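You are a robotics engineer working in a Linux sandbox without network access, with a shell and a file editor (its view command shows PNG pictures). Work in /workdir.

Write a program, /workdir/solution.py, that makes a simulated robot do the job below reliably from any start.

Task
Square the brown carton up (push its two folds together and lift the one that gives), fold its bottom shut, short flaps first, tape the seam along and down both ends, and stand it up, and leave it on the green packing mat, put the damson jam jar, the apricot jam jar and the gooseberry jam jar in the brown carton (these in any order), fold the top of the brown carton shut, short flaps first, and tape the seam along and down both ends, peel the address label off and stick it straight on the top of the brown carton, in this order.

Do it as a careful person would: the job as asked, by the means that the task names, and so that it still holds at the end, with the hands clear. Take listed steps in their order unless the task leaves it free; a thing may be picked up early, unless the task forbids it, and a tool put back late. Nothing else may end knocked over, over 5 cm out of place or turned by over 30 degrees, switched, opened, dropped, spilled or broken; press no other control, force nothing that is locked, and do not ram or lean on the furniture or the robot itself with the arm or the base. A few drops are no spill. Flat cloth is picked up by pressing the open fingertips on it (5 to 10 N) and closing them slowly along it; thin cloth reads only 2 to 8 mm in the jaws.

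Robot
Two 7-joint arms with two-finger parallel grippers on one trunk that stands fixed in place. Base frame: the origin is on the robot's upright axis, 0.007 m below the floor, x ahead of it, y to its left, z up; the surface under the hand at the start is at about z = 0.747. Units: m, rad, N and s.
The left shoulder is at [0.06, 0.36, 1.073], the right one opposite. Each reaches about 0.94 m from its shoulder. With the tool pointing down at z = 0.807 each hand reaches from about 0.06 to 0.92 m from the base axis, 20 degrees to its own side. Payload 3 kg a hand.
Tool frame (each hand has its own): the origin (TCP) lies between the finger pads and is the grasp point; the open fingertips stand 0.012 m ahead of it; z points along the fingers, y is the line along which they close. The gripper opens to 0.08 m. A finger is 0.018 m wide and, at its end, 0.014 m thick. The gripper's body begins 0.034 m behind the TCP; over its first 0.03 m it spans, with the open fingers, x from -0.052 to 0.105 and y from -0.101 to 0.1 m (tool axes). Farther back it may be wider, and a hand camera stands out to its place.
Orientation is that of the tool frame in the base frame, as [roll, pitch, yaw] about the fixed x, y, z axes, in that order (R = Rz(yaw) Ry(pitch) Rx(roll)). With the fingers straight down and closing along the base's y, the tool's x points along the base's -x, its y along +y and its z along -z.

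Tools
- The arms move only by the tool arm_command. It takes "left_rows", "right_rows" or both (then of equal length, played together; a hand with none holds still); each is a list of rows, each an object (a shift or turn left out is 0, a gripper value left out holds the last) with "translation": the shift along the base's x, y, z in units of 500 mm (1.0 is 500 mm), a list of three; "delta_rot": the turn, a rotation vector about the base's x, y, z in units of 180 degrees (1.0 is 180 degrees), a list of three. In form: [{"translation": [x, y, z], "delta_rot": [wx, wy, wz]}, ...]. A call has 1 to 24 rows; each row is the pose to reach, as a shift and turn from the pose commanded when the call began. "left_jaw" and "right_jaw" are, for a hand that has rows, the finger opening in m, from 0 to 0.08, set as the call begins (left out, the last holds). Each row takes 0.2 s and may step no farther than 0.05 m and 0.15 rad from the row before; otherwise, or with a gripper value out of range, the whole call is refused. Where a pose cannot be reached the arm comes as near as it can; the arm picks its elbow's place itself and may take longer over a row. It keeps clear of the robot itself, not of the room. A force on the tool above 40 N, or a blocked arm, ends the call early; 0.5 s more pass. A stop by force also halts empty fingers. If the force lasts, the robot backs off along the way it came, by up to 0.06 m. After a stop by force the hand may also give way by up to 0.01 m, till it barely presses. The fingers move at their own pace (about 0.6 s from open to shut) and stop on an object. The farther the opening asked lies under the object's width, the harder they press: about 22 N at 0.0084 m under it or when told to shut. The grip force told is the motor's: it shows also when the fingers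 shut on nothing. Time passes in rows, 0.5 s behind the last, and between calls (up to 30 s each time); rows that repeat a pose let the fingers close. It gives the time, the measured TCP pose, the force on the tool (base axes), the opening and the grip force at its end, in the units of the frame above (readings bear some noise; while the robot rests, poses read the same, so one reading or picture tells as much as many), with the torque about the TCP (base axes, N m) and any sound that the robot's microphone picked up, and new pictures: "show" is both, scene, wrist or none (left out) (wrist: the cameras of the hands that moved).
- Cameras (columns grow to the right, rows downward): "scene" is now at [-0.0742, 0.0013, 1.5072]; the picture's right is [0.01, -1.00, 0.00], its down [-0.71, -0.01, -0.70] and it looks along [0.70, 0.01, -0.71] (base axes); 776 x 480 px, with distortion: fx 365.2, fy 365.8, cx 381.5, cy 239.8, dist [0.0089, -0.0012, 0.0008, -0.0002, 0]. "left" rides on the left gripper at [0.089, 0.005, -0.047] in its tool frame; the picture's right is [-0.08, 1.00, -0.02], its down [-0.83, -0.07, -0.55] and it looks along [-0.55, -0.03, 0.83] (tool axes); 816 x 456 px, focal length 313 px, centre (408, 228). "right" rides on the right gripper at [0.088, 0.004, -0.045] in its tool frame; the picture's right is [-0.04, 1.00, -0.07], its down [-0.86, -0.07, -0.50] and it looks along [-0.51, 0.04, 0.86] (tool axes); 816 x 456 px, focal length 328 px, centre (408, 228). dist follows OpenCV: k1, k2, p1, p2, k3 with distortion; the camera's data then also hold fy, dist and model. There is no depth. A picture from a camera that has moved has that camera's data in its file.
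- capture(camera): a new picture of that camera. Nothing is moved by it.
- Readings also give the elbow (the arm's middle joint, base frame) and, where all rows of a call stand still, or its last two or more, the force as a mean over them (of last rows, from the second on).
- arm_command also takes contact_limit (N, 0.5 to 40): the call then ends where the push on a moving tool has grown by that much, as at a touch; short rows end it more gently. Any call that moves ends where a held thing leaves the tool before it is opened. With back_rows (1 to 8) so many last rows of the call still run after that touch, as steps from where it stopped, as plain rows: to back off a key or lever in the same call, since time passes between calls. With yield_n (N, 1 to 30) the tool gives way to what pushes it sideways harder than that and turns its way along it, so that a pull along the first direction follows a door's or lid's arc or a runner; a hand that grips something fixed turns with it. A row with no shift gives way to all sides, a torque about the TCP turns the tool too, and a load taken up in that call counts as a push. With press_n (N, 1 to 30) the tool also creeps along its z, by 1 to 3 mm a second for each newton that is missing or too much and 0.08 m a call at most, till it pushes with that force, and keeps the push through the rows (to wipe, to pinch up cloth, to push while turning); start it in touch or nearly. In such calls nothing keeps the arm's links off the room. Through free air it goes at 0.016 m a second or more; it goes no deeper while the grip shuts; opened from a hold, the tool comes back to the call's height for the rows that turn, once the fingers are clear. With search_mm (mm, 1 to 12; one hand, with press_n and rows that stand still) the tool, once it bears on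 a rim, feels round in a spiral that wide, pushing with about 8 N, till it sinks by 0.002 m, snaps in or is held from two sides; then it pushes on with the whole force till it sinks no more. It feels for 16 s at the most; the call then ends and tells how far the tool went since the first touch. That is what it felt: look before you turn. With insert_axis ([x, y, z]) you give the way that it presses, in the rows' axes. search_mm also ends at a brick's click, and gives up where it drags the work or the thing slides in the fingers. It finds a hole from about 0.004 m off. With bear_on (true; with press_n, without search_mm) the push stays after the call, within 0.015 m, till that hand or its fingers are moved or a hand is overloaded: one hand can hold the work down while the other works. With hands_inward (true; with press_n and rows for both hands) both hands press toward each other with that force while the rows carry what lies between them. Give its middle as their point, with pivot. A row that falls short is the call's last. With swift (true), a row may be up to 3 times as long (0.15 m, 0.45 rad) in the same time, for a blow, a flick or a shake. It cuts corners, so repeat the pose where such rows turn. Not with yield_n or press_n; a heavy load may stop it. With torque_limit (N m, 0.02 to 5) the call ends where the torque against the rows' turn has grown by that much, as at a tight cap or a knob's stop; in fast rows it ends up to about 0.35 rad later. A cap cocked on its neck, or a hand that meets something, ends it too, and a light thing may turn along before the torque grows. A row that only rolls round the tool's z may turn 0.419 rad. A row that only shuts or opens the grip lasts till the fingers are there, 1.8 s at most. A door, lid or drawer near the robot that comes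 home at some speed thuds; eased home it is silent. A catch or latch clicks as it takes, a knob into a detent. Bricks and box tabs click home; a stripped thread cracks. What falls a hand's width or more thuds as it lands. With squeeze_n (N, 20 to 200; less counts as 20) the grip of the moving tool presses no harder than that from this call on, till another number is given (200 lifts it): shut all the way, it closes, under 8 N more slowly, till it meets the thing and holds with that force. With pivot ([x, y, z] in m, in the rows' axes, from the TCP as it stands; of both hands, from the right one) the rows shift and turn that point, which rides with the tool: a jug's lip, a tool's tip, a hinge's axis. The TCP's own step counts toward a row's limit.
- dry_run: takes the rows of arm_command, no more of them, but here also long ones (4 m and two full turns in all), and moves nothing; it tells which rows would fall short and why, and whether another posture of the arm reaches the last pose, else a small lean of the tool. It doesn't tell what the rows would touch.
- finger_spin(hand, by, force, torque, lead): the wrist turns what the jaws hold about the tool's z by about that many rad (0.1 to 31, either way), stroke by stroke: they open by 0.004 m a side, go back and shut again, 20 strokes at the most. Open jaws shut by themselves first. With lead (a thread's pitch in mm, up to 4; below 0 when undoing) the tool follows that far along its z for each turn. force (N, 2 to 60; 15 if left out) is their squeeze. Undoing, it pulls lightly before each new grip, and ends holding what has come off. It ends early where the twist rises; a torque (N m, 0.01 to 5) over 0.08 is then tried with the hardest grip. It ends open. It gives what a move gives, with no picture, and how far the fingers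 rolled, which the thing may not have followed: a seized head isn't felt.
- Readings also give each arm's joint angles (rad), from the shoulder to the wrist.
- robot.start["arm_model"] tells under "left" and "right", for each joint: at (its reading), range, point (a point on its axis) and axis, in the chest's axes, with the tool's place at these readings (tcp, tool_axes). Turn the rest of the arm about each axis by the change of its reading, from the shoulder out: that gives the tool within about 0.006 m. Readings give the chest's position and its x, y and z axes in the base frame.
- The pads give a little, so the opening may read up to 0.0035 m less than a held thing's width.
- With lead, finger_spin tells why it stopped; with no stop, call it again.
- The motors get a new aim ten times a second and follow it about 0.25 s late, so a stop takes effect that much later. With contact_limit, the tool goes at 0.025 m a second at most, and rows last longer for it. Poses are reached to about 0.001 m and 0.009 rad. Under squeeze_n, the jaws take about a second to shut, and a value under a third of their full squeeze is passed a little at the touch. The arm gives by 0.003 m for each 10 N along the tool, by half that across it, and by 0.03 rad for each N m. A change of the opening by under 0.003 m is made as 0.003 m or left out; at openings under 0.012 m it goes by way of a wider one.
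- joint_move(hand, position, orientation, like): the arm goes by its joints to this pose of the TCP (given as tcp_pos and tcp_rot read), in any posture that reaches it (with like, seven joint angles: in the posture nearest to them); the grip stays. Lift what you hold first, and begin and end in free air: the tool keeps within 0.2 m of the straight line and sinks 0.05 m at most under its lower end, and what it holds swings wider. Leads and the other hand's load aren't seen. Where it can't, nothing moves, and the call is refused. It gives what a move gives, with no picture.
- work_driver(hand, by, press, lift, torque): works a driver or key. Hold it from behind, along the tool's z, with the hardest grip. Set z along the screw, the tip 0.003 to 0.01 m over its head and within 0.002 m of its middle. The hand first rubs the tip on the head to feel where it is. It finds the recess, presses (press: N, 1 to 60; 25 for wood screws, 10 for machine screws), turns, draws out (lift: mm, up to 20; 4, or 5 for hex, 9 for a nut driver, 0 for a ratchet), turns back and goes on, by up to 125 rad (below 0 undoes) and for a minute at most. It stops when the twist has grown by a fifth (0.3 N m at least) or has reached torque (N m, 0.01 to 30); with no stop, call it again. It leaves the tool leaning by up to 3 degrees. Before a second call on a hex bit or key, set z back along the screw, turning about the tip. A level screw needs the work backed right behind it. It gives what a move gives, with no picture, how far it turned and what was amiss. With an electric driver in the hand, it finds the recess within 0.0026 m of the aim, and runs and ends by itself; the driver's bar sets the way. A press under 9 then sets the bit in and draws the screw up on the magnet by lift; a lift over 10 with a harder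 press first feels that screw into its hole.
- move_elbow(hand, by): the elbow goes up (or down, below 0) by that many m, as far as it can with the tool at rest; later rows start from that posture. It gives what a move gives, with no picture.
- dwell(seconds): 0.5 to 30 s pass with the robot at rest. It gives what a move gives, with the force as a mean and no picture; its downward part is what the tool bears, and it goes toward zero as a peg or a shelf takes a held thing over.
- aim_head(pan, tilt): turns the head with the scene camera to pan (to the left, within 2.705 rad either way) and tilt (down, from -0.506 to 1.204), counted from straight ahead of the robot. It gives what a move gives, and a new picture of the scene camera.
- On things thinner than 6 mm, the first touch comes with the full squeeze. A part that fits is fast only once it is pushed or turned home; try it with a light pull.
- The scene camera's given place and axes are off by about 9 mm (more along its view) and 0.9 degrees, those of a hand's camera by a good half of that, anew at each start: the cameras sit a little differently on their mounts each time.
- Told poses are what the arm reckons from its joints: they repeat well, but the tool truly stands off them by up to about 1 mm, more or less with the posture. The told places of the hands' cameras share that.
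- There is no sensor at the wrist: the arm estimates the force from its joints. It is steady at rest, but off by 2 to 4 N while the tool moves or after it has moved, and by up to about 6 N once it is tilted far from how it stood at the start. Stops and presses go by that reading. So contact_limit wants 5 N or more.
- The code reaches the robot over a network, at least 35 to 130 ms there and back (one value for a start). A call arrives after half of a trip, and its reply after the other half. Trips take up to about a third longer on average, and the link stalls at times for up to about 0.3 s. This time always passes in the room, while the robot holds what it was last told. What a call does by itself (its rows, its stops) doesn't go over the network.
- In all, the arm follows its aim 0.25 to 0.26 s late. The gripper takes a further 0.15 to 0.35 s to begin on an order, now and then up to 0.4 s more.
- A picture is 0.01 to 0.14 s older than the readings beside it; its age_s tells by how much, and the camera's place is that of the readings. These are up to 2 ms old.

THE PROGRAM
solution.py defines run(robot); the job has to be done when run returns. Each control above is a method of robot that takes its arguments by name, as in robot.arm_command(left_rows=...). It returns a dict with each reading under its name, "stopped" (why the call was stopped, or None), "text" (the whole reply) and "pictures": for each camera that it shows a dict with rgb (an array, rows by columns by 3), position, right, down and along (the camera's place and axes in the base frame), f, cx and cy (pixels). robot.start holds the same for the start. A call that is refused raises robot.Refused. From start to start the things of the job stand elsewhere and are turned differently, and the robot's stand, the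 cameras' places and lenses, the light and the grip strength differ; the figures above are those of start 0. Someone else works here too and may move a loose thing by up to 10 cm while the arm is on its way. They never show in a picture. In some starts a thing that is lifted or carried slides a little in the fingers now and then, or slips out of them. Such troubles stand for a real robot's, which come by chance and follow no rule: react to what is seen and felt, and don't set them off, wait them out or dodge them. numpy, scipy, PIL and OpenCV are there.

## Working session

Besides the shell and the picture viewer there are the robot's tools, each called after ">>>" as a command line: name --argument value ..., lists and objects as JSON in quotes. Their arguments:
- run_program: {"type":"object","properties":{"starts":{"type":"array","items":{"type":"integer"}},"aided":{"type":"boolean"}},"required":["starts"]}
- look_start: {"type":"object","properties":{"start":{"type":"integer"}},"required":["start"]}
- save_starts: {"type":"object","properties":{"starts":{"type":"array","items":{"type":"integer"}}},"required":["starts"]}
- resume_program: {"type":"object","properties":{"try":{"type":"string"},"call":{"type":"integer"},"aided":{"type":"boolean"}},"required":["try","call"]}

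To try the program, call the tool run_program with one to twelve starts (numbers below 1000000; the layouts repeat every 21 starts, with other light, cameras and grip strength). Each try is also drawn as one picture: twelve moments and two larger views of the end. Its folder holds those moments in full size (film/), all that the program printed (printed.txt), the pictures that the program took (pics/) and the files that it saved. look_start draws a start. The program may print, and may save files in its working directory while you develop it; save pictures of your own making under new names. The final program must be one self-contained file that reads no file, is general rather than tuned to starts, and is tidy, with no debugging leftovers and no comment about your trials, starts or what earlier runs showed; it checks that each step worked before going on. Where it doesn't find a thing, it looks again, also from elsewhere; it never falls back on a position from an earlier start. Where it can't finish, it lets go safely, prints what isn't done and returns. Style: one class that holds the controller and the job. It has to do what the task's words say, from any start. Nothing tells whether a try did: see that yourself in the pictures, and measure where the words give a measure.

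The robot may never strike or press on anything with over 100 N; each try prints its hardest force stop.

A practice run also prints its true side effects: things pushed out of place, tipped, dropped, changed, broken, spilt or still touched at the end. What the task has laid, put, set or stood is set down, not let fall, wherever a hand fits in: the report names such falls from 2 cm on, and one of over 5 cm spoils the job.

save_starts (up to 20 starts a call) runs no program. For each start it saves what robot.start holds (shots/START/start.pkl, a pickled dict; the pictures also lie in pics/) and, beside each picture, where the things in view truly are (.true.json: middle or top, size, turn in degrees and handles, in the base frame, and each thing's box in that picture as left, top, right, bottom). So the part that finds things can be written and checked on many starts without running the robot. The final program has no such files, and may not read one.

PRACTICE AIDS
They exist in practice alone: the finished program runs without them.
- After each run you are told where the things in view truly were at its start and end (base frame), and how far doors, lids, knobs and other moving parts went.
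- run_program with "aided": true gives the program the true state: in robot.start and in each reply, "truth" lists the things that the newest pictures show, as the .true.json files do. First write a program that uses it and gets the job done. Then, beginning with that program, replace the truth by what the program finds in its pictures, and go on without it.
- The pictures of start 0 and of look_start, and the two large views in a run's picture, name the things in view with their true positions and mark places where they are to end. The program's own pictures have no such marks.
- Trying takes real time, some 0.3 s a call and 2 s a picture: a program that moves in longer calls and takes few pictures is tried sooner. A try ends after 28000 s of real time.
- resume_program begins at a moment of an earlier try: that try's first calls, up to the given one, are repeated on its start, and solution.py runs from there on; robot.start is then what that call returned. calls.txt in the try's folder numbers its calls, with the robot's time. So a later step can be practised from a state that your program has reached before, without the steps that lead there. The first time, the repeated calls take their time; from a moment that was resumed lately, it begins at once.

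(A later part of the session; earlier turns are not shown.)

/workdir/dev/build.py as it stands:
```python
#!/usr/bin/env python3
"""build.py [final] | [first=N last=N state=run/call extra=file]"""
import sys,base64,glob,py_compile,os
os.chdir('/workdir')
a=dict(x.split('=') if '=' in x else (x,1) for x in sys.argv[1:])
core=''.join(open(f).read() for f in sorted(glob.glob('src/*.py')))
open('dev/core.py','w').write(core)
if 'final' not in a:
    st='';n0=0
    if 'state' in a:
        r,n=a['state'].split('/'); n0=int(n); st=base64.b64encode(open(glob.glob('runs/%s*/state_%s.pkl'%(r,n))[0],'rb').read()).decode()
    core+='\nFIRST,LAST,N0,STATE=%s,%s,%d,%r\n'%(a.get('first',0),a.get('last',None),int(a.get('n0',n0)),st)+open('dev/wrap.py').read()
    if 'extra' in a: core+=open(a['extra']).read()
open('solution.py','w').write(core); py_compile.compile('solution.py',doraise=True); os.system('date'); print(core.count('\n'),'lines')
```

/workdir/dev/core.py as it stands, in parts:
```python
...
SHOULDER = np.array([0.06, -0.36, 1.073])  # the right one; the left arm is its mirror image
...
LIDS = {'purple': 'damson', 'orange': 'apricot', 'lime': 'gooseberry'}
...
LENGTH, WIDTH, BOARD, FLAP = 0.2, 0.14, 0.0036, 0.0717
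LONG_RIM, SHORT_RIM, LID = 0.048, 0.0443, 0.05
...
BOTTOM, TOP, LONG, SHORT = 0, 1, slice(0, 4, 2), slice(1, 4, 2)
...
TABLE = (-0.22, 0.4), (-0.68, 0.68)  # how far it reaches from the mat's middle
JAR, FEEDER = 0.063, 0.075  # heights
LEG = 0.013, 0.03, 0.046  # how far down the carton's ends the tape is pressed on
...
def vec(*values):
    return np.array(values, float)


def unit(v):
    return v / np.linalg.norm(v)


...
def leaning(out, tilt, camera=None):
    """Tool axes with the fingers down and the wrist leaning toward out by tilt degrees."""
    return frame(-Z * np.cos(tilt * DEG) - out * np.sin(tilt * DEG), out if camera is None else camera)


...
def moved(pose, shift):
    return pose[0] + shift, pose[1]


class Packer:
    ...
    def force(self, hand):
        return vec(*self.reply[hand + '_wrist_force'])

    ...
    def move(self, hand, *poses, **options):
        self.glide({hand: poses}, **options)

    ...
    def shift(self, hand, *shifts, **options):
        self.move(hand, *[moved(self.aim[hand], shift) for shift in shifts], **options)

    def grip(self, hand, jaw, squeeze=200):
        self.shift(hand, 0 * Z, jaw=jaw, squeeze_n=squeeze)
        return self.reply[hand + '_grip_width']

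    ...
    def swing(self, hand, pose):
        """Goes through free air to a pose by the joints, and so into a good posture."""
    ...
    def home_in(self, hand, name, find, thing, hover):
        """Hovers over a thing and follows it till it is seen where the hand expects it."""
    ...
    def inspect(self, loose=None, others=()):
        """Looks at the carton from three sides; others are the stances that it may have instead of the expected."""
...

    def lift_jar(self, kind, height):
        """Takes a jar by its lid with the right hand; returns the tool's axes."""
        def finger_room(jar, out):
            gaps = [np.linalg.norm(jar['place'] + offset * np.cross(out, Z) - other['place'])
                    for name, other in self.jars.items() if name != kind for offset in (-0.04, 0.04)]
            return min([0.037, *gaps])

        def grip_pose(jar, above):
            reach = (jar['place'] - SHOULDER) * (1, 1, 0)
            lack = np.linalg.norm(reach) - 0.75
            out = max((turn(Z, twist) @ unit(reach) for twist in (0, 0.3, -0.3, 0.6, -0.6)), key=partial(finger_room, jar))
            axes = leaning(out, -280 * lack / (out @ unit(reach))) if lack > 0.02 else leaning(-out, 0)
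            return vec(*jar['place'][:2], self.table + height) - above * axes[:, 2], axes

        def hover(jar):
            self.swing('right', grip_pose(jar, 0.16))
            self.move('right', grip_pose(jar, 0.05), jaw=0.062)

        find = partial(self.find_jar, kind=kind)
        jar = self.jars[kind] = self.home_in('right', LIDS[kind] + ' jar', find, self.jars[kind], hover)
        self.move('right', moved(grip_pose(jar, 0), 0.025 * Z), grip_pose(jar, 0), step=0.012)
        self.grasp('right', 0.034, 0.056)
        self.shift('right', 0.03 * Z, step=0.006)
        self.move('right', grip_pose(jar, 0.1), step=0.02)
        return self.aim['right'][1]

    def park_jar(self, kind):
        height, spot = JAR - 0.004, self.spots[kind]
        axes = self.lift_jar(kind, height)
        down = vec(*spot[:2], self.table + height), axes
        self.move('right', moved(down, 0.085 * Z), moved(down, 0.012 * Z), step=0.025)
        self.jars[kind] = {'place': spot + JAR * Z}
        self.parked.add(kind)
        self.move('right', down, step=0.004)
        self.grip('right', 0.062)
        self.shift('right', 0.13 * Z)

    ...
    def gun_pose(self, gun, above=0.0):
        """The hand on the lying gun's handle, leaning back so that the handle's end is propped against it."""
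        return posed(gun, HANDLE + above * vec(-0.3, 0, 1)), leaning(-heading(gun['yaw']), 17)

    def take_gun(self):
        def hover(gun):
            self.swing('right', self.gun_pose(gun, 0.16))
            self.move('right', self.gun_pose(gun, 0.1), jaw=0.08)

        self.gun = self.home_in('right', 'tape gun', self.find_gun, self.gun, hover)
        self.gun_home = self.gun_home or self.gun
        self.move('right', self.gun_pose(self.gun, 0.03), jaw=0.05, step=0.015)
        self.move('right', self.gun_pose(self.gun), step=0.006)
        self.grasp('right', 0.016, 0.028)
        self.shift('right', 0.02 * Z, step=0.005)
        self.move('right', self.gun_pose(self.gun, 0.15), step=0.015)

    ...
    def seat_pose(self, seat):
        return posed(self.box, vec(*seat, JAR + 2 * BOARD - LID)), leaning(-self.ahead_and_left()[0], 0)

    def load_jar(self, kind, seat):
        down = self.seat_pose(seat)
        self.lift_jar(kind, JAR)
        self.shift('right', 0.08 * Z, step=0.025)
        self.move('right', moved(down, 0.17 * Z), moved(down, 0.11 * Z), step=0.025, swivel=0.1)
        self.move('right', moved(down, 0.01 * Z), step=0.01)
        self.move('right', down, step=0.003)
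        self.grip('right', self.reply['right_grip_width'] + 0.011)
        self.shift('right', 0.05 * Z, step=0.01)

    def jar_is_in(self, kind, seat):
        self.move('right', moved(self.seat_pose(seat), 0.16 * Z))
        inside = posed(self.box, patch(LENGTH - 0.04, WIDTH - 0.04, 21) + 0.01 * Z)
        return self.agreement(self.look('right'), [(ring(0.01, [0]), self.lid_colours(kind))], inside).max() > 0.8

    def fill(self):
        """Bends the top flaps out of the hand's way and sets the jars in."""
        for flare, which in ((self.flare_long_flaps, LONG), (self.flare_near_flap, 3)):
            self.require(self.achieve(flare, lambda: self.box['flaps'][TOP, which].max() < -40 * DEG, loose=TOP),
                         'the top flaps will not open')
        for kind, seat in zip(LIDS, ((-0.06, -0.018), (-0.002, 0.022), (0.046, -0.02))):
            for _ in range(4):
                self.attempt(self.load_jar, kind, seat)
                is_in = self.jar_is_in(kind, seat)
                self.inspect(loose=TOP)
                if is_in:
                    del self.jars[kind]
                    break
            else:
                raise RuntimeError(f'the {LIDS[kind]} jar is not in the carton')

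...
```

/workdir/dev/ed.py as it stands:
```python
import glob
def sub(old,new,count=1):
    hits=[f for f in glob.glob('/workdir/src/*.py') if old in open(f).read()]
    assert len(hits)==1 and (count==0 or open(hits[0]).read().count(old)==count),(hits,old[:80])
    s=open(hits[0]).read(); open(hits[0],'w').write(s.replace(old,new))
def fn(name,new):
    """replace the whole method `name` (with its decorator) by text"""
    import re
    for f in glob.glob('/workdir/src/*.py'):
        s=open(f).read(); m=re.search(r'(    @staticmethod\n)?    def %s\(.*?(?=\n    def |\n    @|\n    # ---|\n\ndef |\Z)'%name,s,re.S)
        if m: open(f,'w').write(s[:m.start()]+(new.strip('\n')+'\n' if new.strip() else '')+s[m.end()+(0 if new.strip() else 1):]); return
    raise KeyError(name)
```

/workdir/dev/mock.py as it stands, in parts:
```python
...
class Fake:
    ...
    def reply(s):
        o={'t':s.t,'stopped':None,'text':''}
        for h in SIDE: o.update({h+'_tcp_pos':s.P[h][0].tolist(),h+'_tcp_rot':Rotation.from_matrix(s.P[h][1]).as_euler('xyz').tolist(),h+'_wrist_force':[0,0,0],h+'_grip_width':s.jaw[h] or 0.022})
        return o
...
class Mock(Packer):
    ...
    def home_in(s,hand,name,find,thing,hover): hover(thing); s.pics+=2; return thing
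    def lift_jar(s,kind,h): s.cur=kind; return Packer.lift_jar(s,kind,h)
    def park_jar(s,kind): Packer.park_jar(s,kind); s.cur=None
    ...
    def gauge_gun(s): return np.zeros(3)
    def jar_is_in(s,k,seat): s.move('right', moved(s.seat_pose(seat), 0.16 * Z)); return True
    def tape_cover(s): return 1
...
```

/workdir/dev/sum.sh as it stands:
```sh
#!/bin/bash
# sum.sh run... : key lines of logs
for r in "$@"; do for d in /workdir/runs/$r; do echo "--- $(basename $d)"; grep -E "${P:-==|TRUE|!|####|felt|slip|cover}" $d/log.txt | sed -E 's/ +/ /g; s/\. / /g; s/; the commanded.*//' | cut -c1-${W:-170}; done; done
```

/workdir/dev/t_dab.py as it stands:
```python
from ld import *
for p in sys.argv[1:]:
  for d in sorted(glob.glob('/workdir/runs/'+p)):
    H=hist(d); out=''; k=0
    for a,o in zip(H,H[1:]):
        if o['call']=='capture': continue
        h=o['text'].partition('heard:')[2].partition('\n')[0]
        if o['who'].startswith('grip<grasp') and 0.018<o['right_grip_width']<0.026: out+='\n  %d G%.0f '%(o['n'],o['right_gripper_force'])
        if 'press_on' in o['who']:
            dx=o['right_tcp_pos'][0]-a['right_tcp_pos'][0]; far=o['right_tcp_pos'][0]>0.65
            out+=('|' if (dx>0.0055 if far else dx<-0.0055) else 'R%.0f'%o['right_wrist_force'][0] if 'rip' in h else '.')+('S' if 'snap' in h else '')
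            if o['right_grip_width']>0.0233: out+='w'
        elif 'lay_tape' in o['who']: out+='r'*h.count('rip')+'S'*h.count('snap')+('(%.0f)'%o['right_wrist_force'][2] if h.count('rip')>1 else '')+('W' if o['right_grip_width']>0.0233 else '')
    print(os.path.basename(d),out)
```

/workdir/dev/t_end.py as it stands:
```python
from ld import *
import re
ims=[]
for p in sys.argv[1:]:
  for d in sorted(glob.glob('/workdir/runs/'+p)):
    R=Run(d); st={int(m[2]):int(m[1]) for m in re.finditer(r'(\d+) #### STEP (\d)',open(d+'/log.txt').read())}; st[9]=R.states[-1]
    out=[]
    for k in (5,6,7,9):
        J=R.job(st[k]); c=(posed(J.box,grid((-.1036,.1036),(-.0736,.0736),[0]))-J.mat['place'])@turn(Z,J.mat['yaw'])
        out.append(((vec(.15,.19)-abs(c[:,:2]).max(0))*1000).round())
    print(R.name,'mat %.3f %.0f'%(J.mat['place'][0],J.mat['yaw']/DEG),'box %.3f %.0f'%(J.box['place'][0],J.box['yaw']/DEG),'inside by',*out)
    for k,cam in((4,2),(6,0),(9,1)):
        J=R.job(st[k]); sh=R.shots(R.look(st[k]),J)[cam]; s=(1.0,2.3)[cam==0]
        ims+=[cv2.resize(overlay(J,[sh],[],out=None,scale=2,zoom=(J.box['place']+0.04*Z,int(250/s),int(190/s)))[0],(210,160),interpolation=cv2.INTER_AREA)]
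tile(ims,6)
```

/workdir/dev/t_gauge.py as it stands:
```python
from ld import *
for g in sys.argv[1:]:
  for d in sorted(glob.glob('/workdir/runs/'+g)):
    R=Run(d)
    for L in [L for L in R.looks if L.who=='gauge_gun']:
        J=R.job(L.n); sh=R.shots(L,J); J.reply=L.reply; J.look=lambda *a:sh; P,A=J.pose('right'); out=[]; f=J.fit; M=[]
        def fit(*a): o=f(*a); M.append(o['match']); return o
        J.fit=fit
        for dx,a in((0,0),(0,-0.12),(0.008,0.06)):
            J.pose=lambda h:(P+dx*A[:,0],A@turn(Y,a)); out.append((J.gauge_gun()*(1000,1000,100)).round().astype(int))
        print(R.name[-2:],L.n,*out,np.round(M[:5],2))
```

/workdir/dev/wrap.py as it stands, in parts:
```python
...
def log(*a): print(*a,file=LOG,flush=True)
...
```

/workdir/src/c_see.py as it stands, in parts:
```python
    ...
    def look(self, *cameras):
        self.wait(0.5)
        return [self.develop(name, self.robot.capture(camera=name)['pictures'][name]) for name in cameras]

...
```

```bash
cd /workdir/dev && export OMP_NUM_THREADS=1 && cat > _e.py <<'E'
from ed import *
sub("self.move('right', self.gun_pose(self.gun), step=0.006)","self.move('right', self.gun_pose(self.gun), step=0.005, contact_limit=14)")
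E
python3 _e.py; P='==|####' ./sum.sh 069_start118 | grep -A4 "STEP 5"; cat > x4.py <<'E'
def custom(d):
    d.inspect(loose=TOP)
    for kind in LIDS:
        p=d.jars[kind]['place']; A=leaning(-unit((p-SHOULDER)*(1,1,0)),0)
        def hover(j):
            d.swing('right',(j['place']+0.16*Z,A)); d.move('right',(j['place']+0.05*Z,A),jaw=0.066)
        j=d.home_in('right','jar',partial(d.find_jar,kind=kind),d.jars[kind],hover)
        for h in (0.063,0.059,0.057,0.055,0.053,0.051,0.048,0.044):
            d.move('right',(vec(*j['place'][:2],d.table+h),A),step=0.01); log('  H',kind,h,d.grip('right',0)); d.grip('right',0.066)
        d.shift('right',0.13*Z)
    for seat in((-0.06,-0.018),(-0.002,0.022),(0.046,-0.02)):
        down=d.seat_pose(seat)
        d.move('right',moved(down,0.17*Z),jaw=0.042); d.move('right',moved(down,0.02*Z),step=0.015)
        for dz in(0.012,0.006,0,-0.003,-0.006,-0.008,-0.01,-0.012):
            d.move('right',moved(down,dz*Z),step=0.003); log('  D',seat,dz,d.force('right'))
            if d.force('right')[2]>15: break
        d.look('scene','left')
        d.move('right',moved(down,0.17*Z),step=0.015)
    d.inspect(loose=TOP)
E
```

```text
329 #### STEP 5 put the jars in
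343 == inspect upright [ 0.734 -0.092 0.791] yaw -5.7 ang 89.2 [ 90 90 90 90 -60 1 -60 0.] match 0.79
361 == inspect upright [ 0.732 -0.092 0.791] yaw -5.5 ang 89.2 [ 89 90 89 90 -60 1 -60 -61.] match 0.77
387 == inspect upright [ 0.732 -0.092 0.791] yaw -5.5 ang 89.2 [ 89 90 89 90 -60 1 -60 -61.] match 0.78
412 == inspect upright [ 0.733 -0.09 0.791] yaw -5.2 ang 89.2 [ 89 90 89 90 -60 1 -60 -62.] match 0.80
```

```bash
cd /workdir/dev && ./build.py state=069_start118/361 extra=dev/x4.py
```

```text
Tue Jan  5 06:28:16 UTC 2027
1524 lines
```

>>> resume_program --try "069_start118" --call 361

```text
start 118: the program ran to its end; ended at 733 s after 146 calls; force stops 0; side effects: none; picture: runs/070_start118/film.png
truly, at the start (base frame, m): brown carton middle [0.692, 0.072, 0.743], turned -82.0 degrees; green packing mat top [0.759, -0.04, 0.741], turned -83.0 degrees; damson jam jar middle [0.62, -0.248, 0.774], turned -72.0 degrees; brown carton inside top [0.65, 0.066, 0.815], turned -82.0 degrees; apricot jam jar middle [0.717, -0.283, 0.774], turned -155.0 degrees; gooseberry jam jar middle [0.797, -0.26, 0.774], turned -98.0 degrees; address label middle [0.657, 0.245, 0.816], turned -83.0 degrees; brown carton left bottom flap middle [0.609, 0.091, 0.749], turned to 0.0 degrees (shut 90.0, open 0.0); brown carton front bottom flap middle [0.609, 0.06, 0.743], turned to 0.0 degrees (shut 90.0, open 0.0); label feeder middle [0.696, 0.25, 0.779], turned -83.0 degrees; brown carton left wall middle [0.688, 0.102, 0.749], turned to 2.0 degrees (shut 90.0, open 0.0); brown carton left top flap middle [0.767, 0.113, 0.749], turned to 0.0 degrees (shut 90.0, open 0.0); brown carton back bottom flap middle [0.629, -0.078, 0.752],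 turned to 0.0 degrees (shut 90.0, open 0.0); brown carton front top flap middle [0.775, 0.084, 0.743], turned to 0.0 degrees (shut 90.0, open 0.0); brown carton back wall middle [0.712, -0.066, 0.752], turned to 178.0 degrees (shut 90.0, open 0.0); brown carton right bottom flap middle [0.637, -0.108, 0.745], turned to -0.0 degrees (shut 90.0, open 0.0)
truly, at the end (base frame, m): brown carton middle [0.737, -0.02, 0.791], turned -5.0 degrees; green packing mat top [0.759, -0.04, 0.741], turned -83.0 degrees; damson jam jar middle [0.685, -0.668, 0.774], turned -72.0 degrees; brown carton inside top [0.73, -0.092, 0.749], turned -5.0 degrees; apricot jam jar middle [0.675, -0.589, 0.774], turned -156.0 degrees; gooseberry jam jar middle [0.762, -0.63, 0.774], turned -102.0 degrees; address label middle [0.657, 0.245, 0.816], turned -83.0 degrees; brown carton back top flap middle [0.723, -0.194, 0.857], turned to -59.6 degrees (shut 90.0, open 0.0); brown carton front top flap middle [0.739, 0.01, 0.857], turned to -59.2 degrees (shut 90.0, open 0.0); label feeder middle [0.696, 0.25, 0.779], turned -83.0 degrees; brown carton back wall middle [0.726, -0.163, 0.791], turned to 90.8 degrees (shut 90.0, open 0.0); brown carton left top flap middle [0.599, -0.081, 0.853], turned to -61.0 degrees (shut 90.0, open 0.0); brown carton right top flap middle [0.832, -0.101, 0.871], turned to 0.8 degrees (shut 90.0, open 0.0); red tape gun middle [0.851, -0.416, 0.77], turned 62.0 degrees; brown carton left wall middle [0.63, -0.083, 0.791], turned to 89.2 degrees (shut 90.0, open 0.0); brown carton right wall middle [0.833, -0.101, 0.791], turned to 89.2 degrees (shut 90.0, open 0.0)
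truly, parts that move: brown carton left bottom flap turns from 90 (shut) to 0 (open) degrees: 0 at the start, 0 to 155.7 on the way, 91.2 at the end; brown carton front bottom flap turns from 90 (shut) to 0 (open) degrees: 0 at the start, 0 to 90.6 on the way, 90.2 at the end; brown carton left wall turns from 90 (shut) to 0 (open) degrees: 2 at the start, 2 to 135 on the way, 89.2 at the end; brown carton left top flap turns from 90 (shut) to 0 (open) degrees: 0 at the start, -105.7 to 0 on the way, -61 at the end; brown carton back bottom flap turns from 90 (shut) to 0 (open) degrees: 0 at the start, -0.4 to 90.5 on the way, 90.1 at the end; brown carton front top flap turns from 90 (shut) to 0 (open) degrees: 0 at the start, -102.9 to 14.1 on the way, -59.2 at the end; brown carton back wall turns from 90 (shut) to 0 (open) degrees: 178 at the start, 45 to 178 on the way, 90.8 at the end; brown carton right bottom flap turns from 90 (shut) to 0 (open) degrees: -0 at the start, -0.1 to 149.2 on the way, 89.9 at the end
```

```bash
cd /workdir/dev && P='  H|  D|==|!' ./sum.sh '070_*'
```

```text
--- 070_start118
368 == inspect upright [ 0.732 -0.092 0.791] yaw -5.5 ang 89.1 [ 89 90 89 90 -61 1 -60 -62.] match 0.76
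 H purple 0.063 0.043
 H purple 0.059 0.043
 H purple 0.057 0.043
 H purple 0.055 0.043
 H purple 0.053 0.0432
 H purple 0.051 0.043
 H purple 0.048 0.0437
 H purple 0.044 0.0505
 H orange 0.063 0.043
 H orange 0.059 0.043
 H orange 0.057 0.043
 H orange 0.055 0.043
 H orange 0.053 0.043
 H orange 0.051 0.043
 H orange 0.048 0.043
 H orange 0.044 0.0505
 H lime 0.063 0.043
 H lime 0.059 0.0435
 H lime 0.057 0.0435
 H lime 0.055 0.0435
 H lime 0.053 0.043
 H lime 0.051 0.043
 H lime 0.048 0.0432
 H lime 0.044 0.0505
 D (-0.06, -0.018) 0.012 [0.8 1.1 2.5]
 D (-0.06, -0.018) 0.006 [ 1 -0.8 3.4]
 D (-0.06, -0.018) 0 [ 0.4 -0.6 5.1]
 D (-0.06, -0.018) -0.003 [-0.7 -1.2 5.9]
 D (-0.06, -0.018) -0.006 [-1.3 -1.5 6.5]
 D (-0.06, -0.018) -0.008 [-0.8 -2.3 9.1]
 D (-0.06, -0.018) -0.01 [-2.5 -3.3 13.1]
 D (-0.06, -0.018) -0.012 [-3.6 -2 14.8]
 D (-0.002, 0.022) 0.012 [-0.1 0.8 3.2]
 D (-0.002, 0.022) 0.006 [0.2 1.4 2.7]
 D (-0.002, 0.022) 0 [0.6 1.6 5.2]
 D (-0.002, 0.022) -0.003 [1.2 1.5 4 ]
 D (-0.002, 0.022) -0.006 [-0.7 0.8 5.5]
 D (-0.002, 0.022) -0.008 [-1.6 0.7 8.2]
 D (-0.002, 0.022) -0.01 [-0.2 0.9 10.1]
 D (-0.002, 0.022) -0.012 [-2.4 -0.1 13.1]
 D (0.046, -0.02) 0.012 [-0.3 0.8 3.3]
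 D (0.046, -0.02) 0.006 [-0.8 0.7 4.2]
 D (0.046, -0.02) 0 [0.4 0.4 5.2]
 D (0.046, -0.02) -0.003 [-0.1 -0.4 6.2]
 D (0.046, -0.02) -0.006 [-0.2 -1.4 6.5]
 D (0.046, -0.02) -0.008 [-1.4 -0.7 8.1]
 D (0.046, -0.02) -0.01 [-0.9 -1.1 11.4]
 D (0.046, -0.02) -0.012 [-2.2 -1.5 14.5]
507 == inspect upright [ 0.731 -0.093 0.791] yaw -5.2 ang 89.0 [ 89 90 89 90 -61 1 -60 -62.] match 0.75
```

```bash
cd /workdir/dev && export OMP_NUM_THREADS=1 && cat > _e.py <<'E'
from ed import *
sub("JAR, FEEDER = 0.063, 0.075  # heights","JAR, JAR_GRIP, FEEDER = 0.063, 0.055, 0.075  # heights")
sub("def lift_jar(self, kind, height):","def lift_jar(self, kind):")
sub("return vec(*jar['place'][:2], self.table + height) - above * axes[:, 2], axes","return vec(*jar['place'][:2], self.table + JAR_GRIP) - above * axes[:, 2], axes")
sub("self.move('right', grip_pose(jar, 0.05), jaw=0.062)","self.move('right', grip_pose(jar, 0.056), jaw=0.062)")
sub("""        self.move('right', moved(grip_pose(jar, 0), 0.025 * Z), grip_pose(jar, 0), step=0.012)
""","""        self.move('right', moved(grip_pose(jar, 0), 0.03 * Z), grip_pose(jar, 0), step=0.008)
""")
sub("""        height, spot = JAR - 0.004, self.spots[kind]
        axes = self.lift_jar(kind, height)
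        down = vec(*spot[:2], self.table + height), axes
""","""        spot, axes = self.spots[kind], self.lift_jar(kind)
        down = vec(*spot[:2], self.table + JAR_GRIP), axes
""")
sub("moved(down, 0.085 * Z), moved(down, 0.012 * Z), step=0.025)","moved(down, 0.09 * Z), moved(down, 0.018 * Z), step=0.025)")
sub("vec(*seat, JAR + 2 * BOARD - LID)","vec(*seat, JAR_GRIP + 2.4 * BOARD - LID)")
sub("self.lift_jar(kind, JAR)","self.lift_jar(kind)")
sub("self.move('right', moved(down, 0.01 * Z), step=0.01)","self.move('right', moved(down, 0.018 * Z), step=0.01)")
sub("self.reply['right_grip_width'] + 0.011)","self.reply['right_grip_width'] + 0.009)")
sub("moved(self.seat_pose(seat), 0.16 * Z)","moved(self.seat_pose(seat), 0.165 * Z)")
sub("((-0.06, -0.018), (-0.002, 0.022), (0.046, -0.02))","((-0.06, -0.014), (-0.002, 0.018), (0.046, -0.018))")
E
python3 _e.py; python3 mock.py -q | grep -v jump; ./build.py
```

```text
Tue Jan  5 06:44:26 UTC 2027
1504 linesmultiprocessing.pool.RemoteTraceback: 
"""
Traceback (most recent call last):
  File "/workdir/dev/mock.py", line 93, in one
    sys.stdout=open('/dev/null','w'); f,m=go(i); return SimpleNamespace(t=f.t,n=f.n,rep=f.rep),SimpleNamespace(pics=m.pics,bay=m.bay,bench=m.bench,spots=m.spots)
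                                          ~~^^^
  File "/workdir/dev/mock.py", line 88, in go
    f=Fake(); m=Mock(f); m.i=i; f.job=m; m.work(); return f,m
                                         ~~~~~~^^
  File "<string>", line 1386, in work
  File "<string>", line 835, in make_room
  File "<string>", line 835, in <genexpr>
  File "<string>", line 724, in attempt
  File "/workdir/dev/mock.py", line 75, in park_jar
    def park_jar(s,kind): Packer.park_jar(s,kind); s.cur=None
                          ~~~~~~~~~~~~~~~^^^^^^^^
  File "<string>", line 823, in park_jar
TypeError: Mock.lift_jar() missing 1 required positional argument: 'h'
"""

The above exception was the direct cause of the following exception:

Traceback (most recent call last):
  File "/workdir/dev/mock.py", line 94, in <module>
    for i,(f,m) in zip(ids,Pool(2).map(one,ids)):
                           ~~~~~~~~~~~^^^^^^^^^
TypeError: Mock.lift_jar() missing 1 required positional argument: 'h'
```

```bash
cd /workdir/dev && export OMP_NUM_THREADS=1 && sed -i 's/def lift_jar(s,kind,h): s.cur=kind; return Packer.lift_jar(s,kind,h)/def lift_jar(s,kind): s.cur=kind; return Packer.lift_jar(s,kind)/; s/0.16 \* Z)); return True/0.165 * Z)); return True/' mock.py && python3 mock.py -q | grep -v jump; python3 t_gauge.py '069_*' | cut -c1-100; python3 t_end.py '069_start1[013]?' '069_start12[247]'
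```

```text
069_start105 mat 0.713 -5 box 0.676 -2 inside by [10. 87.] [ 9. 90.] [ 7. 90.] [ 7. 90.]
069_start107 mat 0.755 -5 box 0.726 -6 inside by [17. 77.] [17. 77.] [12. 77.] [12. 77.]
069_start110 mat 0.722 0 box 0.691 -7 inside by [11. 16.] [10. 14.] [ 6. 11.] [ 6. 11.]
069_start115 mat 0.731 -7 box 0.701 -3 inside by [ 14. 104.] [ 14. 105.] [ 13. 105.] [ 13. 104.]
069_start117 mat 0.744 -5 box 0.713 -4 inside by [ 15. 111.] [ 15. 112.] [ 13. 113.] [ 14. 114.]
069_start118 mat 0.759 7 box 0.731 -7 inside by [ 3. 49.] [ 2. 47.] [-1. 45.] [-1. 45.]
069_start119 mat 0.742 6 box 0.719 -7 inside by [5. 7.] [ 5. 10.] [1. 7.] [1. 7.]
069_start133 mat 0.766 -1 box 0.732 -8 inside by [11. 15.] [11. 17.] [ 6. 14.] [ 6. 14.]
069_start122 mat 0.718 -5 box 0.685 -4 inside by [ 14. 104.] [ 14. 102.] [ 12. 106.] [ 11. 106.]
069_start124 mat 0.745 1 box 0.715 -9 inside by [ 7. 10.] [ 7. 13.] [ 3. 11.] [ 3. 11.]
069_start127 mat 0.765 -6 box 0.722 -4 inside by [15. 21.] [12. 24.] [ 9. 24.] [ 9. 23.]Traceback (most recent call last):
  File "/workdir/dev/t_gauge.py", line 10, in <module>
    J.pose=lambda h:(P+dx*A[:,0],A@turn(Y,a)); out.append((J.gauge_gun()*(1000,1000,100)).round().astype(int))
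                                                           ~~~~~~~~~~~^^
  File "<string>", line 1094, in gauge_gun
AttributeError: 'Packer' object has no attribute 'aim'
```

View /workdir/pics/m.png

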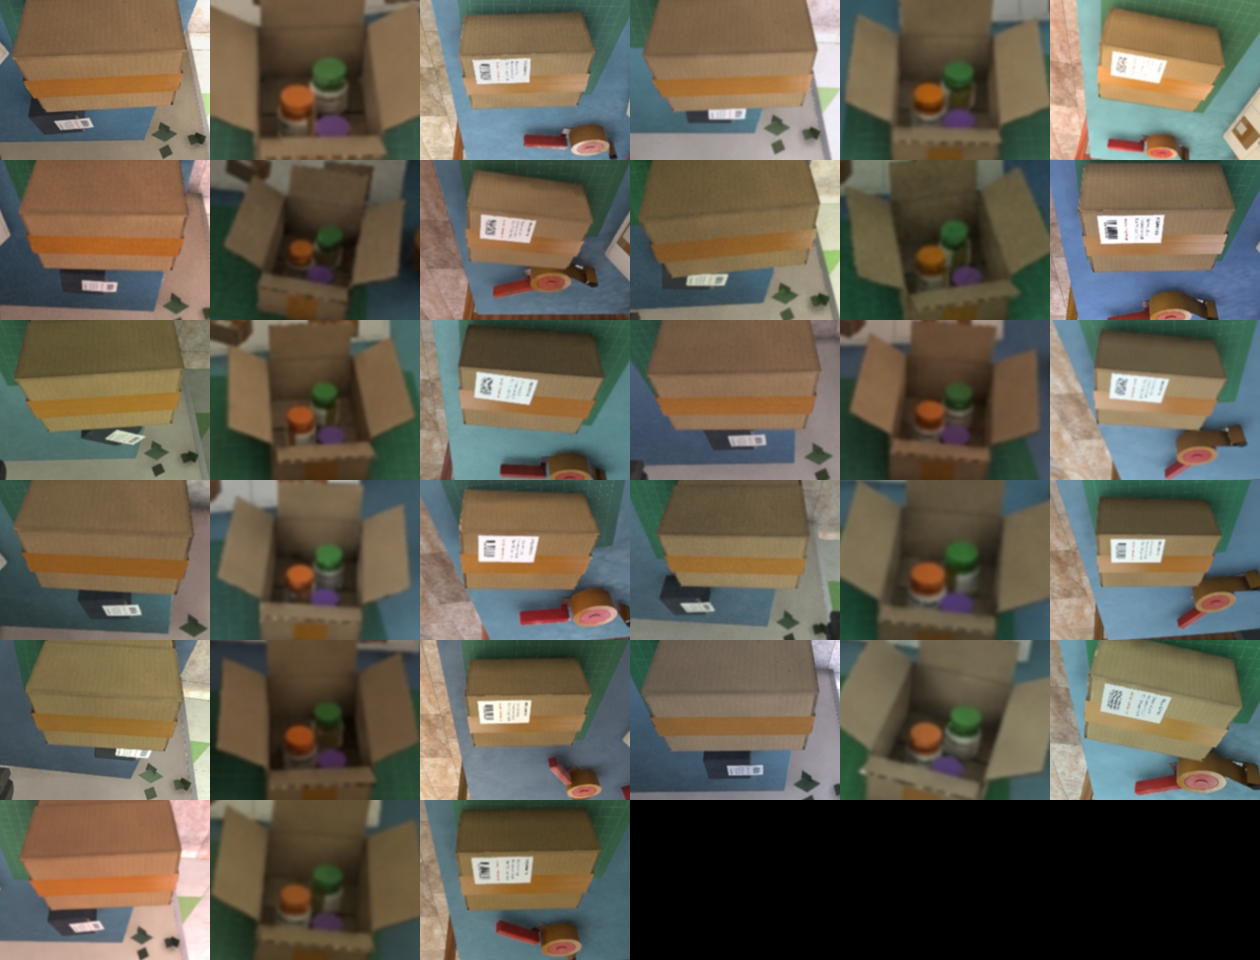

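```bash
cd /workdir/dev && export OMP_NUM_THREADS=1 && sed -i 's/J.look=lambda \*a:sh;/J.look=lambda *a:sh; J.aim={"left":[0]}; J.move=lambda *a:0;/' t_gauge.py && python3 t_gauge.py '069_*' | cut -c1-100; python3 t_dab.py '069_*' | cut -c1-200 | head -30
```

```text
05 200 [0 0 0] [ 0  0 12] [0 0 0] [0.52 0.45 0.51 0.32 0.31]
05 445 [0 0 0] [0 0 0] [ 7  2 -6] [0.52 0.52 0.51 0.39 0.33]
07 221 [0 0 0] [ 1 -1 11] [0 0 0] [0.47 0.41 0.36 0.34 0.25]
07 489 [0 0 0] [ 0  0 11] [ 6  0 -9] [0.47 0.43 0.38 0.4  0.3 ]
10 194 [0 0 0] [ 2  0 12] [ 9  3 -3] [0.52 0.47 0.48 0.28 0.37]
10 452 [0 0 0] [ 1  1 15] [ 7  3 -3] [0.52 0.42 0.54 0.42 0.33]
15 209 [0 0 0] [ 0 -3  6] [0 0 0] [0.51 0.46 0.49 0.31 0.37]
15 487 [0 0 0] [0 0 0] [ 6  0 -9] [0.54 0.51 0.47 0.37 0.4 ]
17 196 [0 0 0] [ 1 -1 12] [ 8  1 -5] [0.49 0.48 0.47 0.34 0.28]
17 456 [0 0 0] [0 0 0] [ 8  1 -5] [0.51 0.49 0.48 0.4  0.31]
18 217 [0 0 0] [0 0 0] [ 8  3 -5] [0.47 0.41 0.45 0.33 0.23]
18 479 [0 0 0] [ 2  1 11] [  8   1 -10] [0.49 0.44 0.36 0.43 0.29]
19 221 [0 0 0] [ 2  0 13] [ 9  2 -3] [0.5  0.38 0.5  0.25 0.35]
19 482 [0 0 0] [ 2  0 13] [ 9  0 -6] [0.47 0.39 0.41 0.34 0.32]
20 218 [0 0 0] [ 1 -1 12] [ 8  1 -3] [0.53 0.48 0.54 0.3  0.31]
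22 199 [0 0 0] [0 0 0] [ 7  1 -5] [0.53 0.5  0.49 0.33 0.29]
22 468 [0 0 0] [ 1  0 11] [ 8  1 -5] [0.53 0.47 0.47 0.38 0.33]
24 196 [0 0 0] [ 1  0 11] [ 8  2 -6] [0.49 0.46 0.48 0.34 0.31]
24 456 [0 0 0] [0 0 0] [ 8  2 -6] [0.52 0.5  0.48 0.45 0.31]
27 195 [0 0 0] [ 1  0 12] [ 8  1 -5] [0.47 0.44 0.48 0.34 0.22]
27 456 [0 0 0] [0 0 0] [ 8  0 -9] [0.48 0.46 0.42 0.32 0.3 ]
33 225 [0 0 0] [ 0  1 12] [0 0 0] [0.49 0.45 0.44 0.34 0.3 ]
33 488 [0 0 0] [ 1  0 11] [0 0 0] [0.5  0.38 0.42 0.39 0.32]
069_start105 
  193 G26 |..R2....R3|...R2|rrrr(5)rrrrr(5)r.R-2|.R-5|.R-4|S
  438 G26 |...R3|...R3|...R3|rrrr(4)rrrrr(5)r..R-8|..R-8|..R-5|S
069_start107 
  214 G41 |..R2|...R3....R2|rrrr(3)rrrrr(5)r..R-8|..R-9|..R-7|S
  482 G41 |..R4|...R3|...R1|rrrr(1)rrrr(6)r..R-6|..R-6|..R-5|S
069_start110 
  187 G20 |...R6|.R2......R6|rrrr(-0)rrrr(2)r.R-1|..R-4|..R-2|S
  445 G21 |...R7|....R4|.....R3|rrrr(4)rrrrr(3)r..R-4|..R-4|..R-2|S
069_start115 
  202 G24 |.R-0....R3|....R2|rrrr(3)rrrrr(5)r.R-4|..R-6|..R-7|S
  480 G24 |...R3|....R3|....R3|rrrr(6)rrrrr(6)r.R-6|..R-7|.R-3|S
069_start117 
  189 G39 |..R5|....R5|..R2.rrrr(8)rrrrr(9)r.R-2|.R-3|.R-4|S
  449 G39 |..R5....R4|...R5|rrrr(6)rrrrr(6)r..R-7|..R-6|..R-8|S
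069_start118 
  210 G28 |..R4|...R4|...R4|rrrr(6)rrrr(5)r...R-7|...R-5|...R-6|S
  472 G28 |..R3|...R3|...R5|rrrr(9)rrrrr(8)r..R-8|..R-6|..R-6|S
069_start119 
  214 G21 |...R1|....R2|...R1|rrrr(5)rrrrr(6)r..R-8|..R-8|..R-8|S
  475 G21 |...R1|....R1|....R1|rrrr(6)rrrrr(8)r.R-5|..R-7|..R-6|S
069_start120 
  211 G22 |..R5|....R5|....R7|rrrr(4)rrrrr(6)r..R-2|..R-2|..R-3|S
069_start122 
  192 G33 |..R3|...R3|...R3|rrrr(10)rrrrr(10)r..R-8|..R-10|..R-6|S
  461 G33 |..R3|...R2|...R2|rrrr(6)rrrrr(7)r.R-6|.R-4|..R-9|S
069_start124 
  189 G27 |..R6|...R3....R5|rrrr(9)rrrrr(10)r..R-5|..R-3|..R-4|S
  449 G26 |..R5|...R5|...R4|rrrr(8)rrrrr(8)r..R-5|..R-4|..R-2|S
069_start127 
```

```bash
cd /workdir/dev && ./build.py
```

```text
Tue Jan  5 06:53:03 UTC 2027
1504 lines
```

>>> run_program --starts '[120,108,109,111,113,114,116,121,123,125,136,141]'

```text
start 120: the program ran to its end; ended at 968 s after 592 calls; force stops 0; side effects: none; picture: runs/071_start120/film.png
truly, at the start (base frame, m): brown carton middle [0.697, 0.016, 0.741], turned -86.0 degrees; green packing mat top [0.759, -0.055, 0.739], turned -95.0 degrees; damson jam jar middle [0.642, -0.276, 0.77], turned 61.0 degrees; brown carton inside top [0.655, 0.013, 0.812], turned -86.0 degrees; apricot jam jar middle [0.607, -0.381, 0.77], turned -123.0 degrees; gooseberry jam jar middle [0.792, -0.273, 0.77], turned -96.0 degrees; address label middle [0.736, 0.204, 0.814], turned -72.0 degrees; label feeder middle [0.774, 0.216, 0.776], turned -72.0 degrees; brown carton left bottom flap middle [0.615, 0.041, 0.747], turned to 0.0 degrees (shut 90.0, open 0.0); brown carton back bottom flap middle [0.623, -0.129, 0.749], turned to 0.0 degrees (shut 90.0, open 0.0); brown carton left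 wall middle [0.695, 0.046, 0.747], turned to 2.0 degrees (shut 90.0, open 0.0); brown carton front bottom flap middle [0.613, 0.011, 0.741], turned to 0.0 degrees (shut 90.0, open 0.0); brown carton left top flap middle [0.775, 0.052, 0.747], turned to 0.0 degrees (shut 90.0, open 0.0); brown carton back wall middle [0.706, -0.123, 0.749], turned to 178.0 degrees (shut 90.0, open 0.0); brown carton front top flap middle [0.781, 0.022, 0.741], turned to 0.0 degrees (shut 90.0, open 0.0)
truly, at the end (base frame, m): brown carton middle [0.727, -0.035, 0.789], turned -5.0 degrees; green packing mat top [0.759, -0.055, 0.739], turned -95.0 degrees; address label middle [0.686, -0.068, 0.839], turned -95.0 degrees; brown carton back top flap middle [0.718, -0.142, 0.837], turned to 90.2 degrees (shut 90.0, open 0.0); brown carton front top flap middle [0.723, -0.07, 0.837], turned to 90.2 degrees (shut 90.0, open 0.0); label feeder middle [0.774, 0.216, 0.776], turned -72.0 degrees; brown carton back wall middle [0.714, -0.178, 0.789], turned to 90.5 degrees (shut 90.0, open 0.0); brown carton left top flap middle [0.655, -0.1, 0.833], turned to 89.9 degrees (shut 90.0, open 0.0); brown carton right top flap middle [0.786, -0.113, 0.833], turned to 89.9 degrees (shut 90.0, open 0.0); red tape gun middle [0.849, -0.452, 0.768], turned 4.0 degrees; brown carton left wall middle [0.619, -0.097, 0.789], turned to 89.5 degrees (shut 90.0, open 0.0); brown carton right wall middle [0.822, -0.116, 0.789], turned to 89.5 degrees (shut 90.0, open 0.0); leaflet middle [1.017, 0.022, 0.872], turned -78.0 degrees
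truly, parts that move: brown carton left bottom flap turns from 90 (shut) to 0 (open) degrees: 0 at the start, 0 to 150.3 on the way, 89.7 at the end; brown carton back bottom flap turns from 90 (shut) to 0 (open) degrees: 0 at the start, -0.6 to 90.4 on the way, 90 at the end; brown carton left wall turns from 90 (shut) to 0 (open) degrees: 2 at the start, 2 to 135 on the way, 89.5 at the end; brown carton front bottom flap turns from 90 (shut) to 0 (open) degrees: 0 at the start, 0 to 90.4 on the way, 90 at the end; brown carton left top flap turns from 90 (shut) to 0 (open) degrees: 0 at the start, -104.2 to 90 on the way, 89.9 at the end; brown carton back wall turns from 90 (shut) to 0 (open) degrees: 178 at the start, 45 to 178 on the way, 90.5 at the end; brown carton front top flap turns from 90 (shut) to 0 (open) degrees: 0 at the start, -103.3 to 90.3 on the way, 90.2 at the end; brown carton right bottom flap turns from 90 (shut) to 0 (open) degrees: -0 at the start, -0 to 151.3 on the way, 89.7 at the end
The carton is packed, taped and labelled.

start 108: the program ran to its end; ended at 976 s after 569 calls; force stops 0; side effects: none; picture: runs/071_start108/film.png
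truly, at the start (base frame, m): brown carton middle [0.7, 0.054, 0.751], turned -83.0 degrees; green packing mat top [0.711, -0.038, 0.75], turned -93.0 degrees; damson jam jar middle [0.569, -0.276, 0.78], turned -53.0 degrees; brown carton inside top [0.658, 0.049, 0.823], turned -83.0 degrees; apricot jam jar middle [0.543, -0.134, 0.78], turned 35.0 degrees; gooseberry jam jar middle [0.703, -0.264, 0.78], turned 76.0 degrees; address label middle [0.668, 0.257, 0.825], turned -91.0 degrees; label feeder middle [0.707, 0.257, 0.787], turned -91.0 degrees; brown carton left bottom flap middle [0.617, 0.074, 0.758], turned to 0.0 degrees (shut 90.0, open 0.0); brown carton left wall middle [0.696, 0.084, 0.758], turned to 2.0 degrees (shut 90.0, open 0.0); brown carton front bottom flap middle [0.617, 0.043, 0.751], turned to 0.0 degrees (shut 90.0, open 0.0); brown carton left top flap middle [0.776, 0.094, 0.758], turned to 0.0 degrees (shut 90.0, open 0.0); brown carton back bottom flap middle [0.635, -0.095, 0.76], turned to 0.0 degrees (shut 90.0, open 0.0); brown carton front top flap middle [0.783, 0.065, 0.751], turned to 0.0 degrees (shut 90.0, open 0.0); brown carton back wall middle [0.718, -0.085, 0.76], turned to 178.0 degrees (shut 90.0, open 0.0); brown carton back top flap middle [0.801, -0.074, 0.76], turned to 0.0 degrees (shut 90.0, open 0.0)
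truly, at the end (base frame, m): brown carton middle [0.677, 0.01, 0.8], turned -2.0 degrees; address label middle [0.638, -0.026, 0.85], turned -92.0 degrees; label feeder middle [0.707, 0.257, 0.787], turned -91.0 degrees; brown carton front top flap middle [0.676, -0.026, 0.848], turned to 90.2 degrees (shut 90.0, open 0.0); brown carton back top flap middle [0.674, -0.098, 0.848], turned to 90.2 degrees (shut 90.0, open 0.0); brown carton back wall middle [0.673, -0.134, 0.8], turned to 90.1 degrees (shut 90.0, open 0.0); brown carton left top flap middle [0.609, -0.06, 0.844], turned to 89.9 degrees (shut 90.0, open 0.0); red tape gun middle [0.737, -0.446, 0.779], turned 49.0 degrees; brown carton right top flap middle [0.741, -0.064, 0.844], turned to 89.9 degrees (shut 90.0, open 0.0); brown carton left wall middle [0.573, -0.059, 0.8], turned to 89.9 degrees (shut 90.0, open 0.0); brown carton right wall middle [0.776, -0.065, 0.8], turned to 89.9 degrees (shut 90.0, open 0.0)
truly, parts that move: brown carton left bottom flap turns from 90 (shut) to 0 (open) degrees: 0 at the start, 0 to 153 on the way, 89.7 at the end; brown carton left wall turns from 90 (shut) to 0 (open) degrees: 2 at the start, 2 to 135 on the way, 89.9 at the end; brown carton front bottom flap turns from 90 (shut) to 0 (open) degrees: 0 at the start, 0 to 90.5 on the way, 90 at the end; brown carton left top flap turns from 90 (shut) to 0 (open) degrees: 0 at the start, -106 to 90.3 on the way, 89.9 at the end; brown carton back bottom flap turns from 90 (shut) to 0 (open) degrees: 0 at the start, -0.2 to 90.5 on the way, 90 at the end; brown carton front top flap turns from 90 (shut) to 0 (open) degrees: 0 at the start, -102.6 to 90.3 on the way, 90.2 at the end; brown carton back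 wall turns from 90 (shut) to 0 (open) degrees: 178 at the start, 45 to 178 on the way, 90.1 at the end; brown carton back top flap turns from 90 (shut) to 0 (open) degrees: 0 at the start, -104.9 to 90.3 on the way, 90.2 at the end
The carton is packed, taped and labelled.

start 109: the program ran to its end; ended at 968 s after 572 calls; force stops 0; side effects: none; picture: runs/071_start109/film.png
truly, at the start (base frame, m): brown carton middle [0.727, 0.041, 0.745], turned -90.0 degrees; green packing mat top [0.737, -0.029, 0.743], turned -90.0 degrees; damson jam jar middle [0.593, -0.264, 0.776], turned 98.0 degrees; brown carton inside top [0.685, 0.04, 0.817], turned -90.0 degrees; apricot jam jar middle [0.867, -0.238, 0.776], turned 166.0 degrees; gooseberry jam jar middle [0.765, -0.251, 0.776], turned -152.0 degrees; address label middle [0.668, 0.265, 0.818], turned -90.0 degrees; label feeder middle [0.708, 0.266, 0.781], turned -90.0 degrees; brown carton left bottom flap middle [0.647, 0.071, 0.751], turned to 0.0 degrees (shut 90.0, open 0.0); brown carton left wall middle [0.727, 0.071, 0.751], turned to 2.0 degrees (shut 90.0, open 0.0); brown carton front bottom flap middle [0.643, 0.04, 0.745], turned to 0.0 degrees (shut 90.0, open 0.0); brown carton left top flap middle [0.807, 0.071, 0.751], turned to 0.0 degrees (shut 90.0, open 0.0); brown carton front top flap middle [0.811, 0.041, 0.745], turned to 0.0 degrees (shut 90.0, open 0.0); red tape gun middle [0.786, -0.381, 0.772], turned -49.0 degrees; brown carton right bottom flap middle [0.647, -0.13, 0.747], turned to -0.0 degrees (shut 90.0, open 0.0); brown carton back bottom flap middle [0.643, -0.1, 0.754], turned to 0.0 degrees (shut 90.0, open 0.0)
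truly, at the end (base frame, m): brown carton middle [0.709, -0.006, 0.793], turned -4.0 degrees; green packing mat top [0.737, -0.029, 0.743], turned -90.0 degrees; address label middle [0.669, -0.041, 0.843], turned -94.0 degrees; brown carton back top flap middle [0.702, -0.114, 0.841], turned to 90.2 degrees (shut 90.0, open 0.0); brown carton front top flap middle [0.706, -0.042, 0.841], turned to 90.2 degrees (shut 90.0, open 0.0); label feeder middle [0.707, 0.266, 0.781], turned -90.0 degrees; brown carton back wall middle [0.7, -0.15, 0.793], turned to 90.7 degrees (shut 90.0, open 0.0); brown carton left top flap middle [0.638, -0.073, 0.838], turned to 89.9 degrees (shut 90.0, open 0.0); red tape gun middle [0.787, -0.381, 0.772], turned -49.0 degrees; brown carton right top flap middle [0.77, -0.083, 0.838], turned to 89.9 degrees (shut 90.0, open 0.0); brown carton left wall middle [0.603, -0.071, 0.793], turned to 89.3 degrees (shut 90.0, open 0.0); brown carton right wall middle [0.806, -0.085, 0.793], turned to 89.3 degrees (shut 90.0, open 0.0); brown carton back bottom flap middle [0.702, -0.114, 0.745], turned to 90.0 degrees (shut 90.0, open 0.0)
truly, parts that move: brown carton left bottom flap turns from 90 (shut) to 0 (open) degrees: 0 at the start, 0 to 152.3 on the way, 89.7 at the end; brown carton left wall turns from 90 (shut) to 0 (open) degrees: 2 at the start, 2 to 135 on the way, 89.3 at the end; brown carton front bottom flap turns from 90 (shut) to 0 (open) degrees: 0 at the start, 0 to 90.4 on the way, 90 at the end; brown carton left top flap turns from 90 (shut) to 0 (open) degrees: 0 at the start, -104.7 to 90 on the way, 89.9 at the end; brown carton front top flap turns from 90 (shut) to 0 (open) degrees: 0 at the start, -101.8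 to 90.3 on the way, 90.2 at the end; brown carton right bottom flap turns from 90 (shut) to 0 (open) degrees: -0 at the start, -0 to 150.5 on the way, 89.7 at the end; brown carton back bottom flap turns from 90 (shut) to 0 (open) degrees: 0 at the start, -0.1 to 90.4 on the way, 90 at the end; brown carton right wall turns from 90 (shut) to 0 (open) degrees: 2 at the start, 2 to 135 on the way, 89.3 at the end
The carton is packed, taped and labelled.

start 111: the program ran to its end; ended at 968 s after 573 calls; force stops 0; side effects: none; picture: runs/071_start111/film.png
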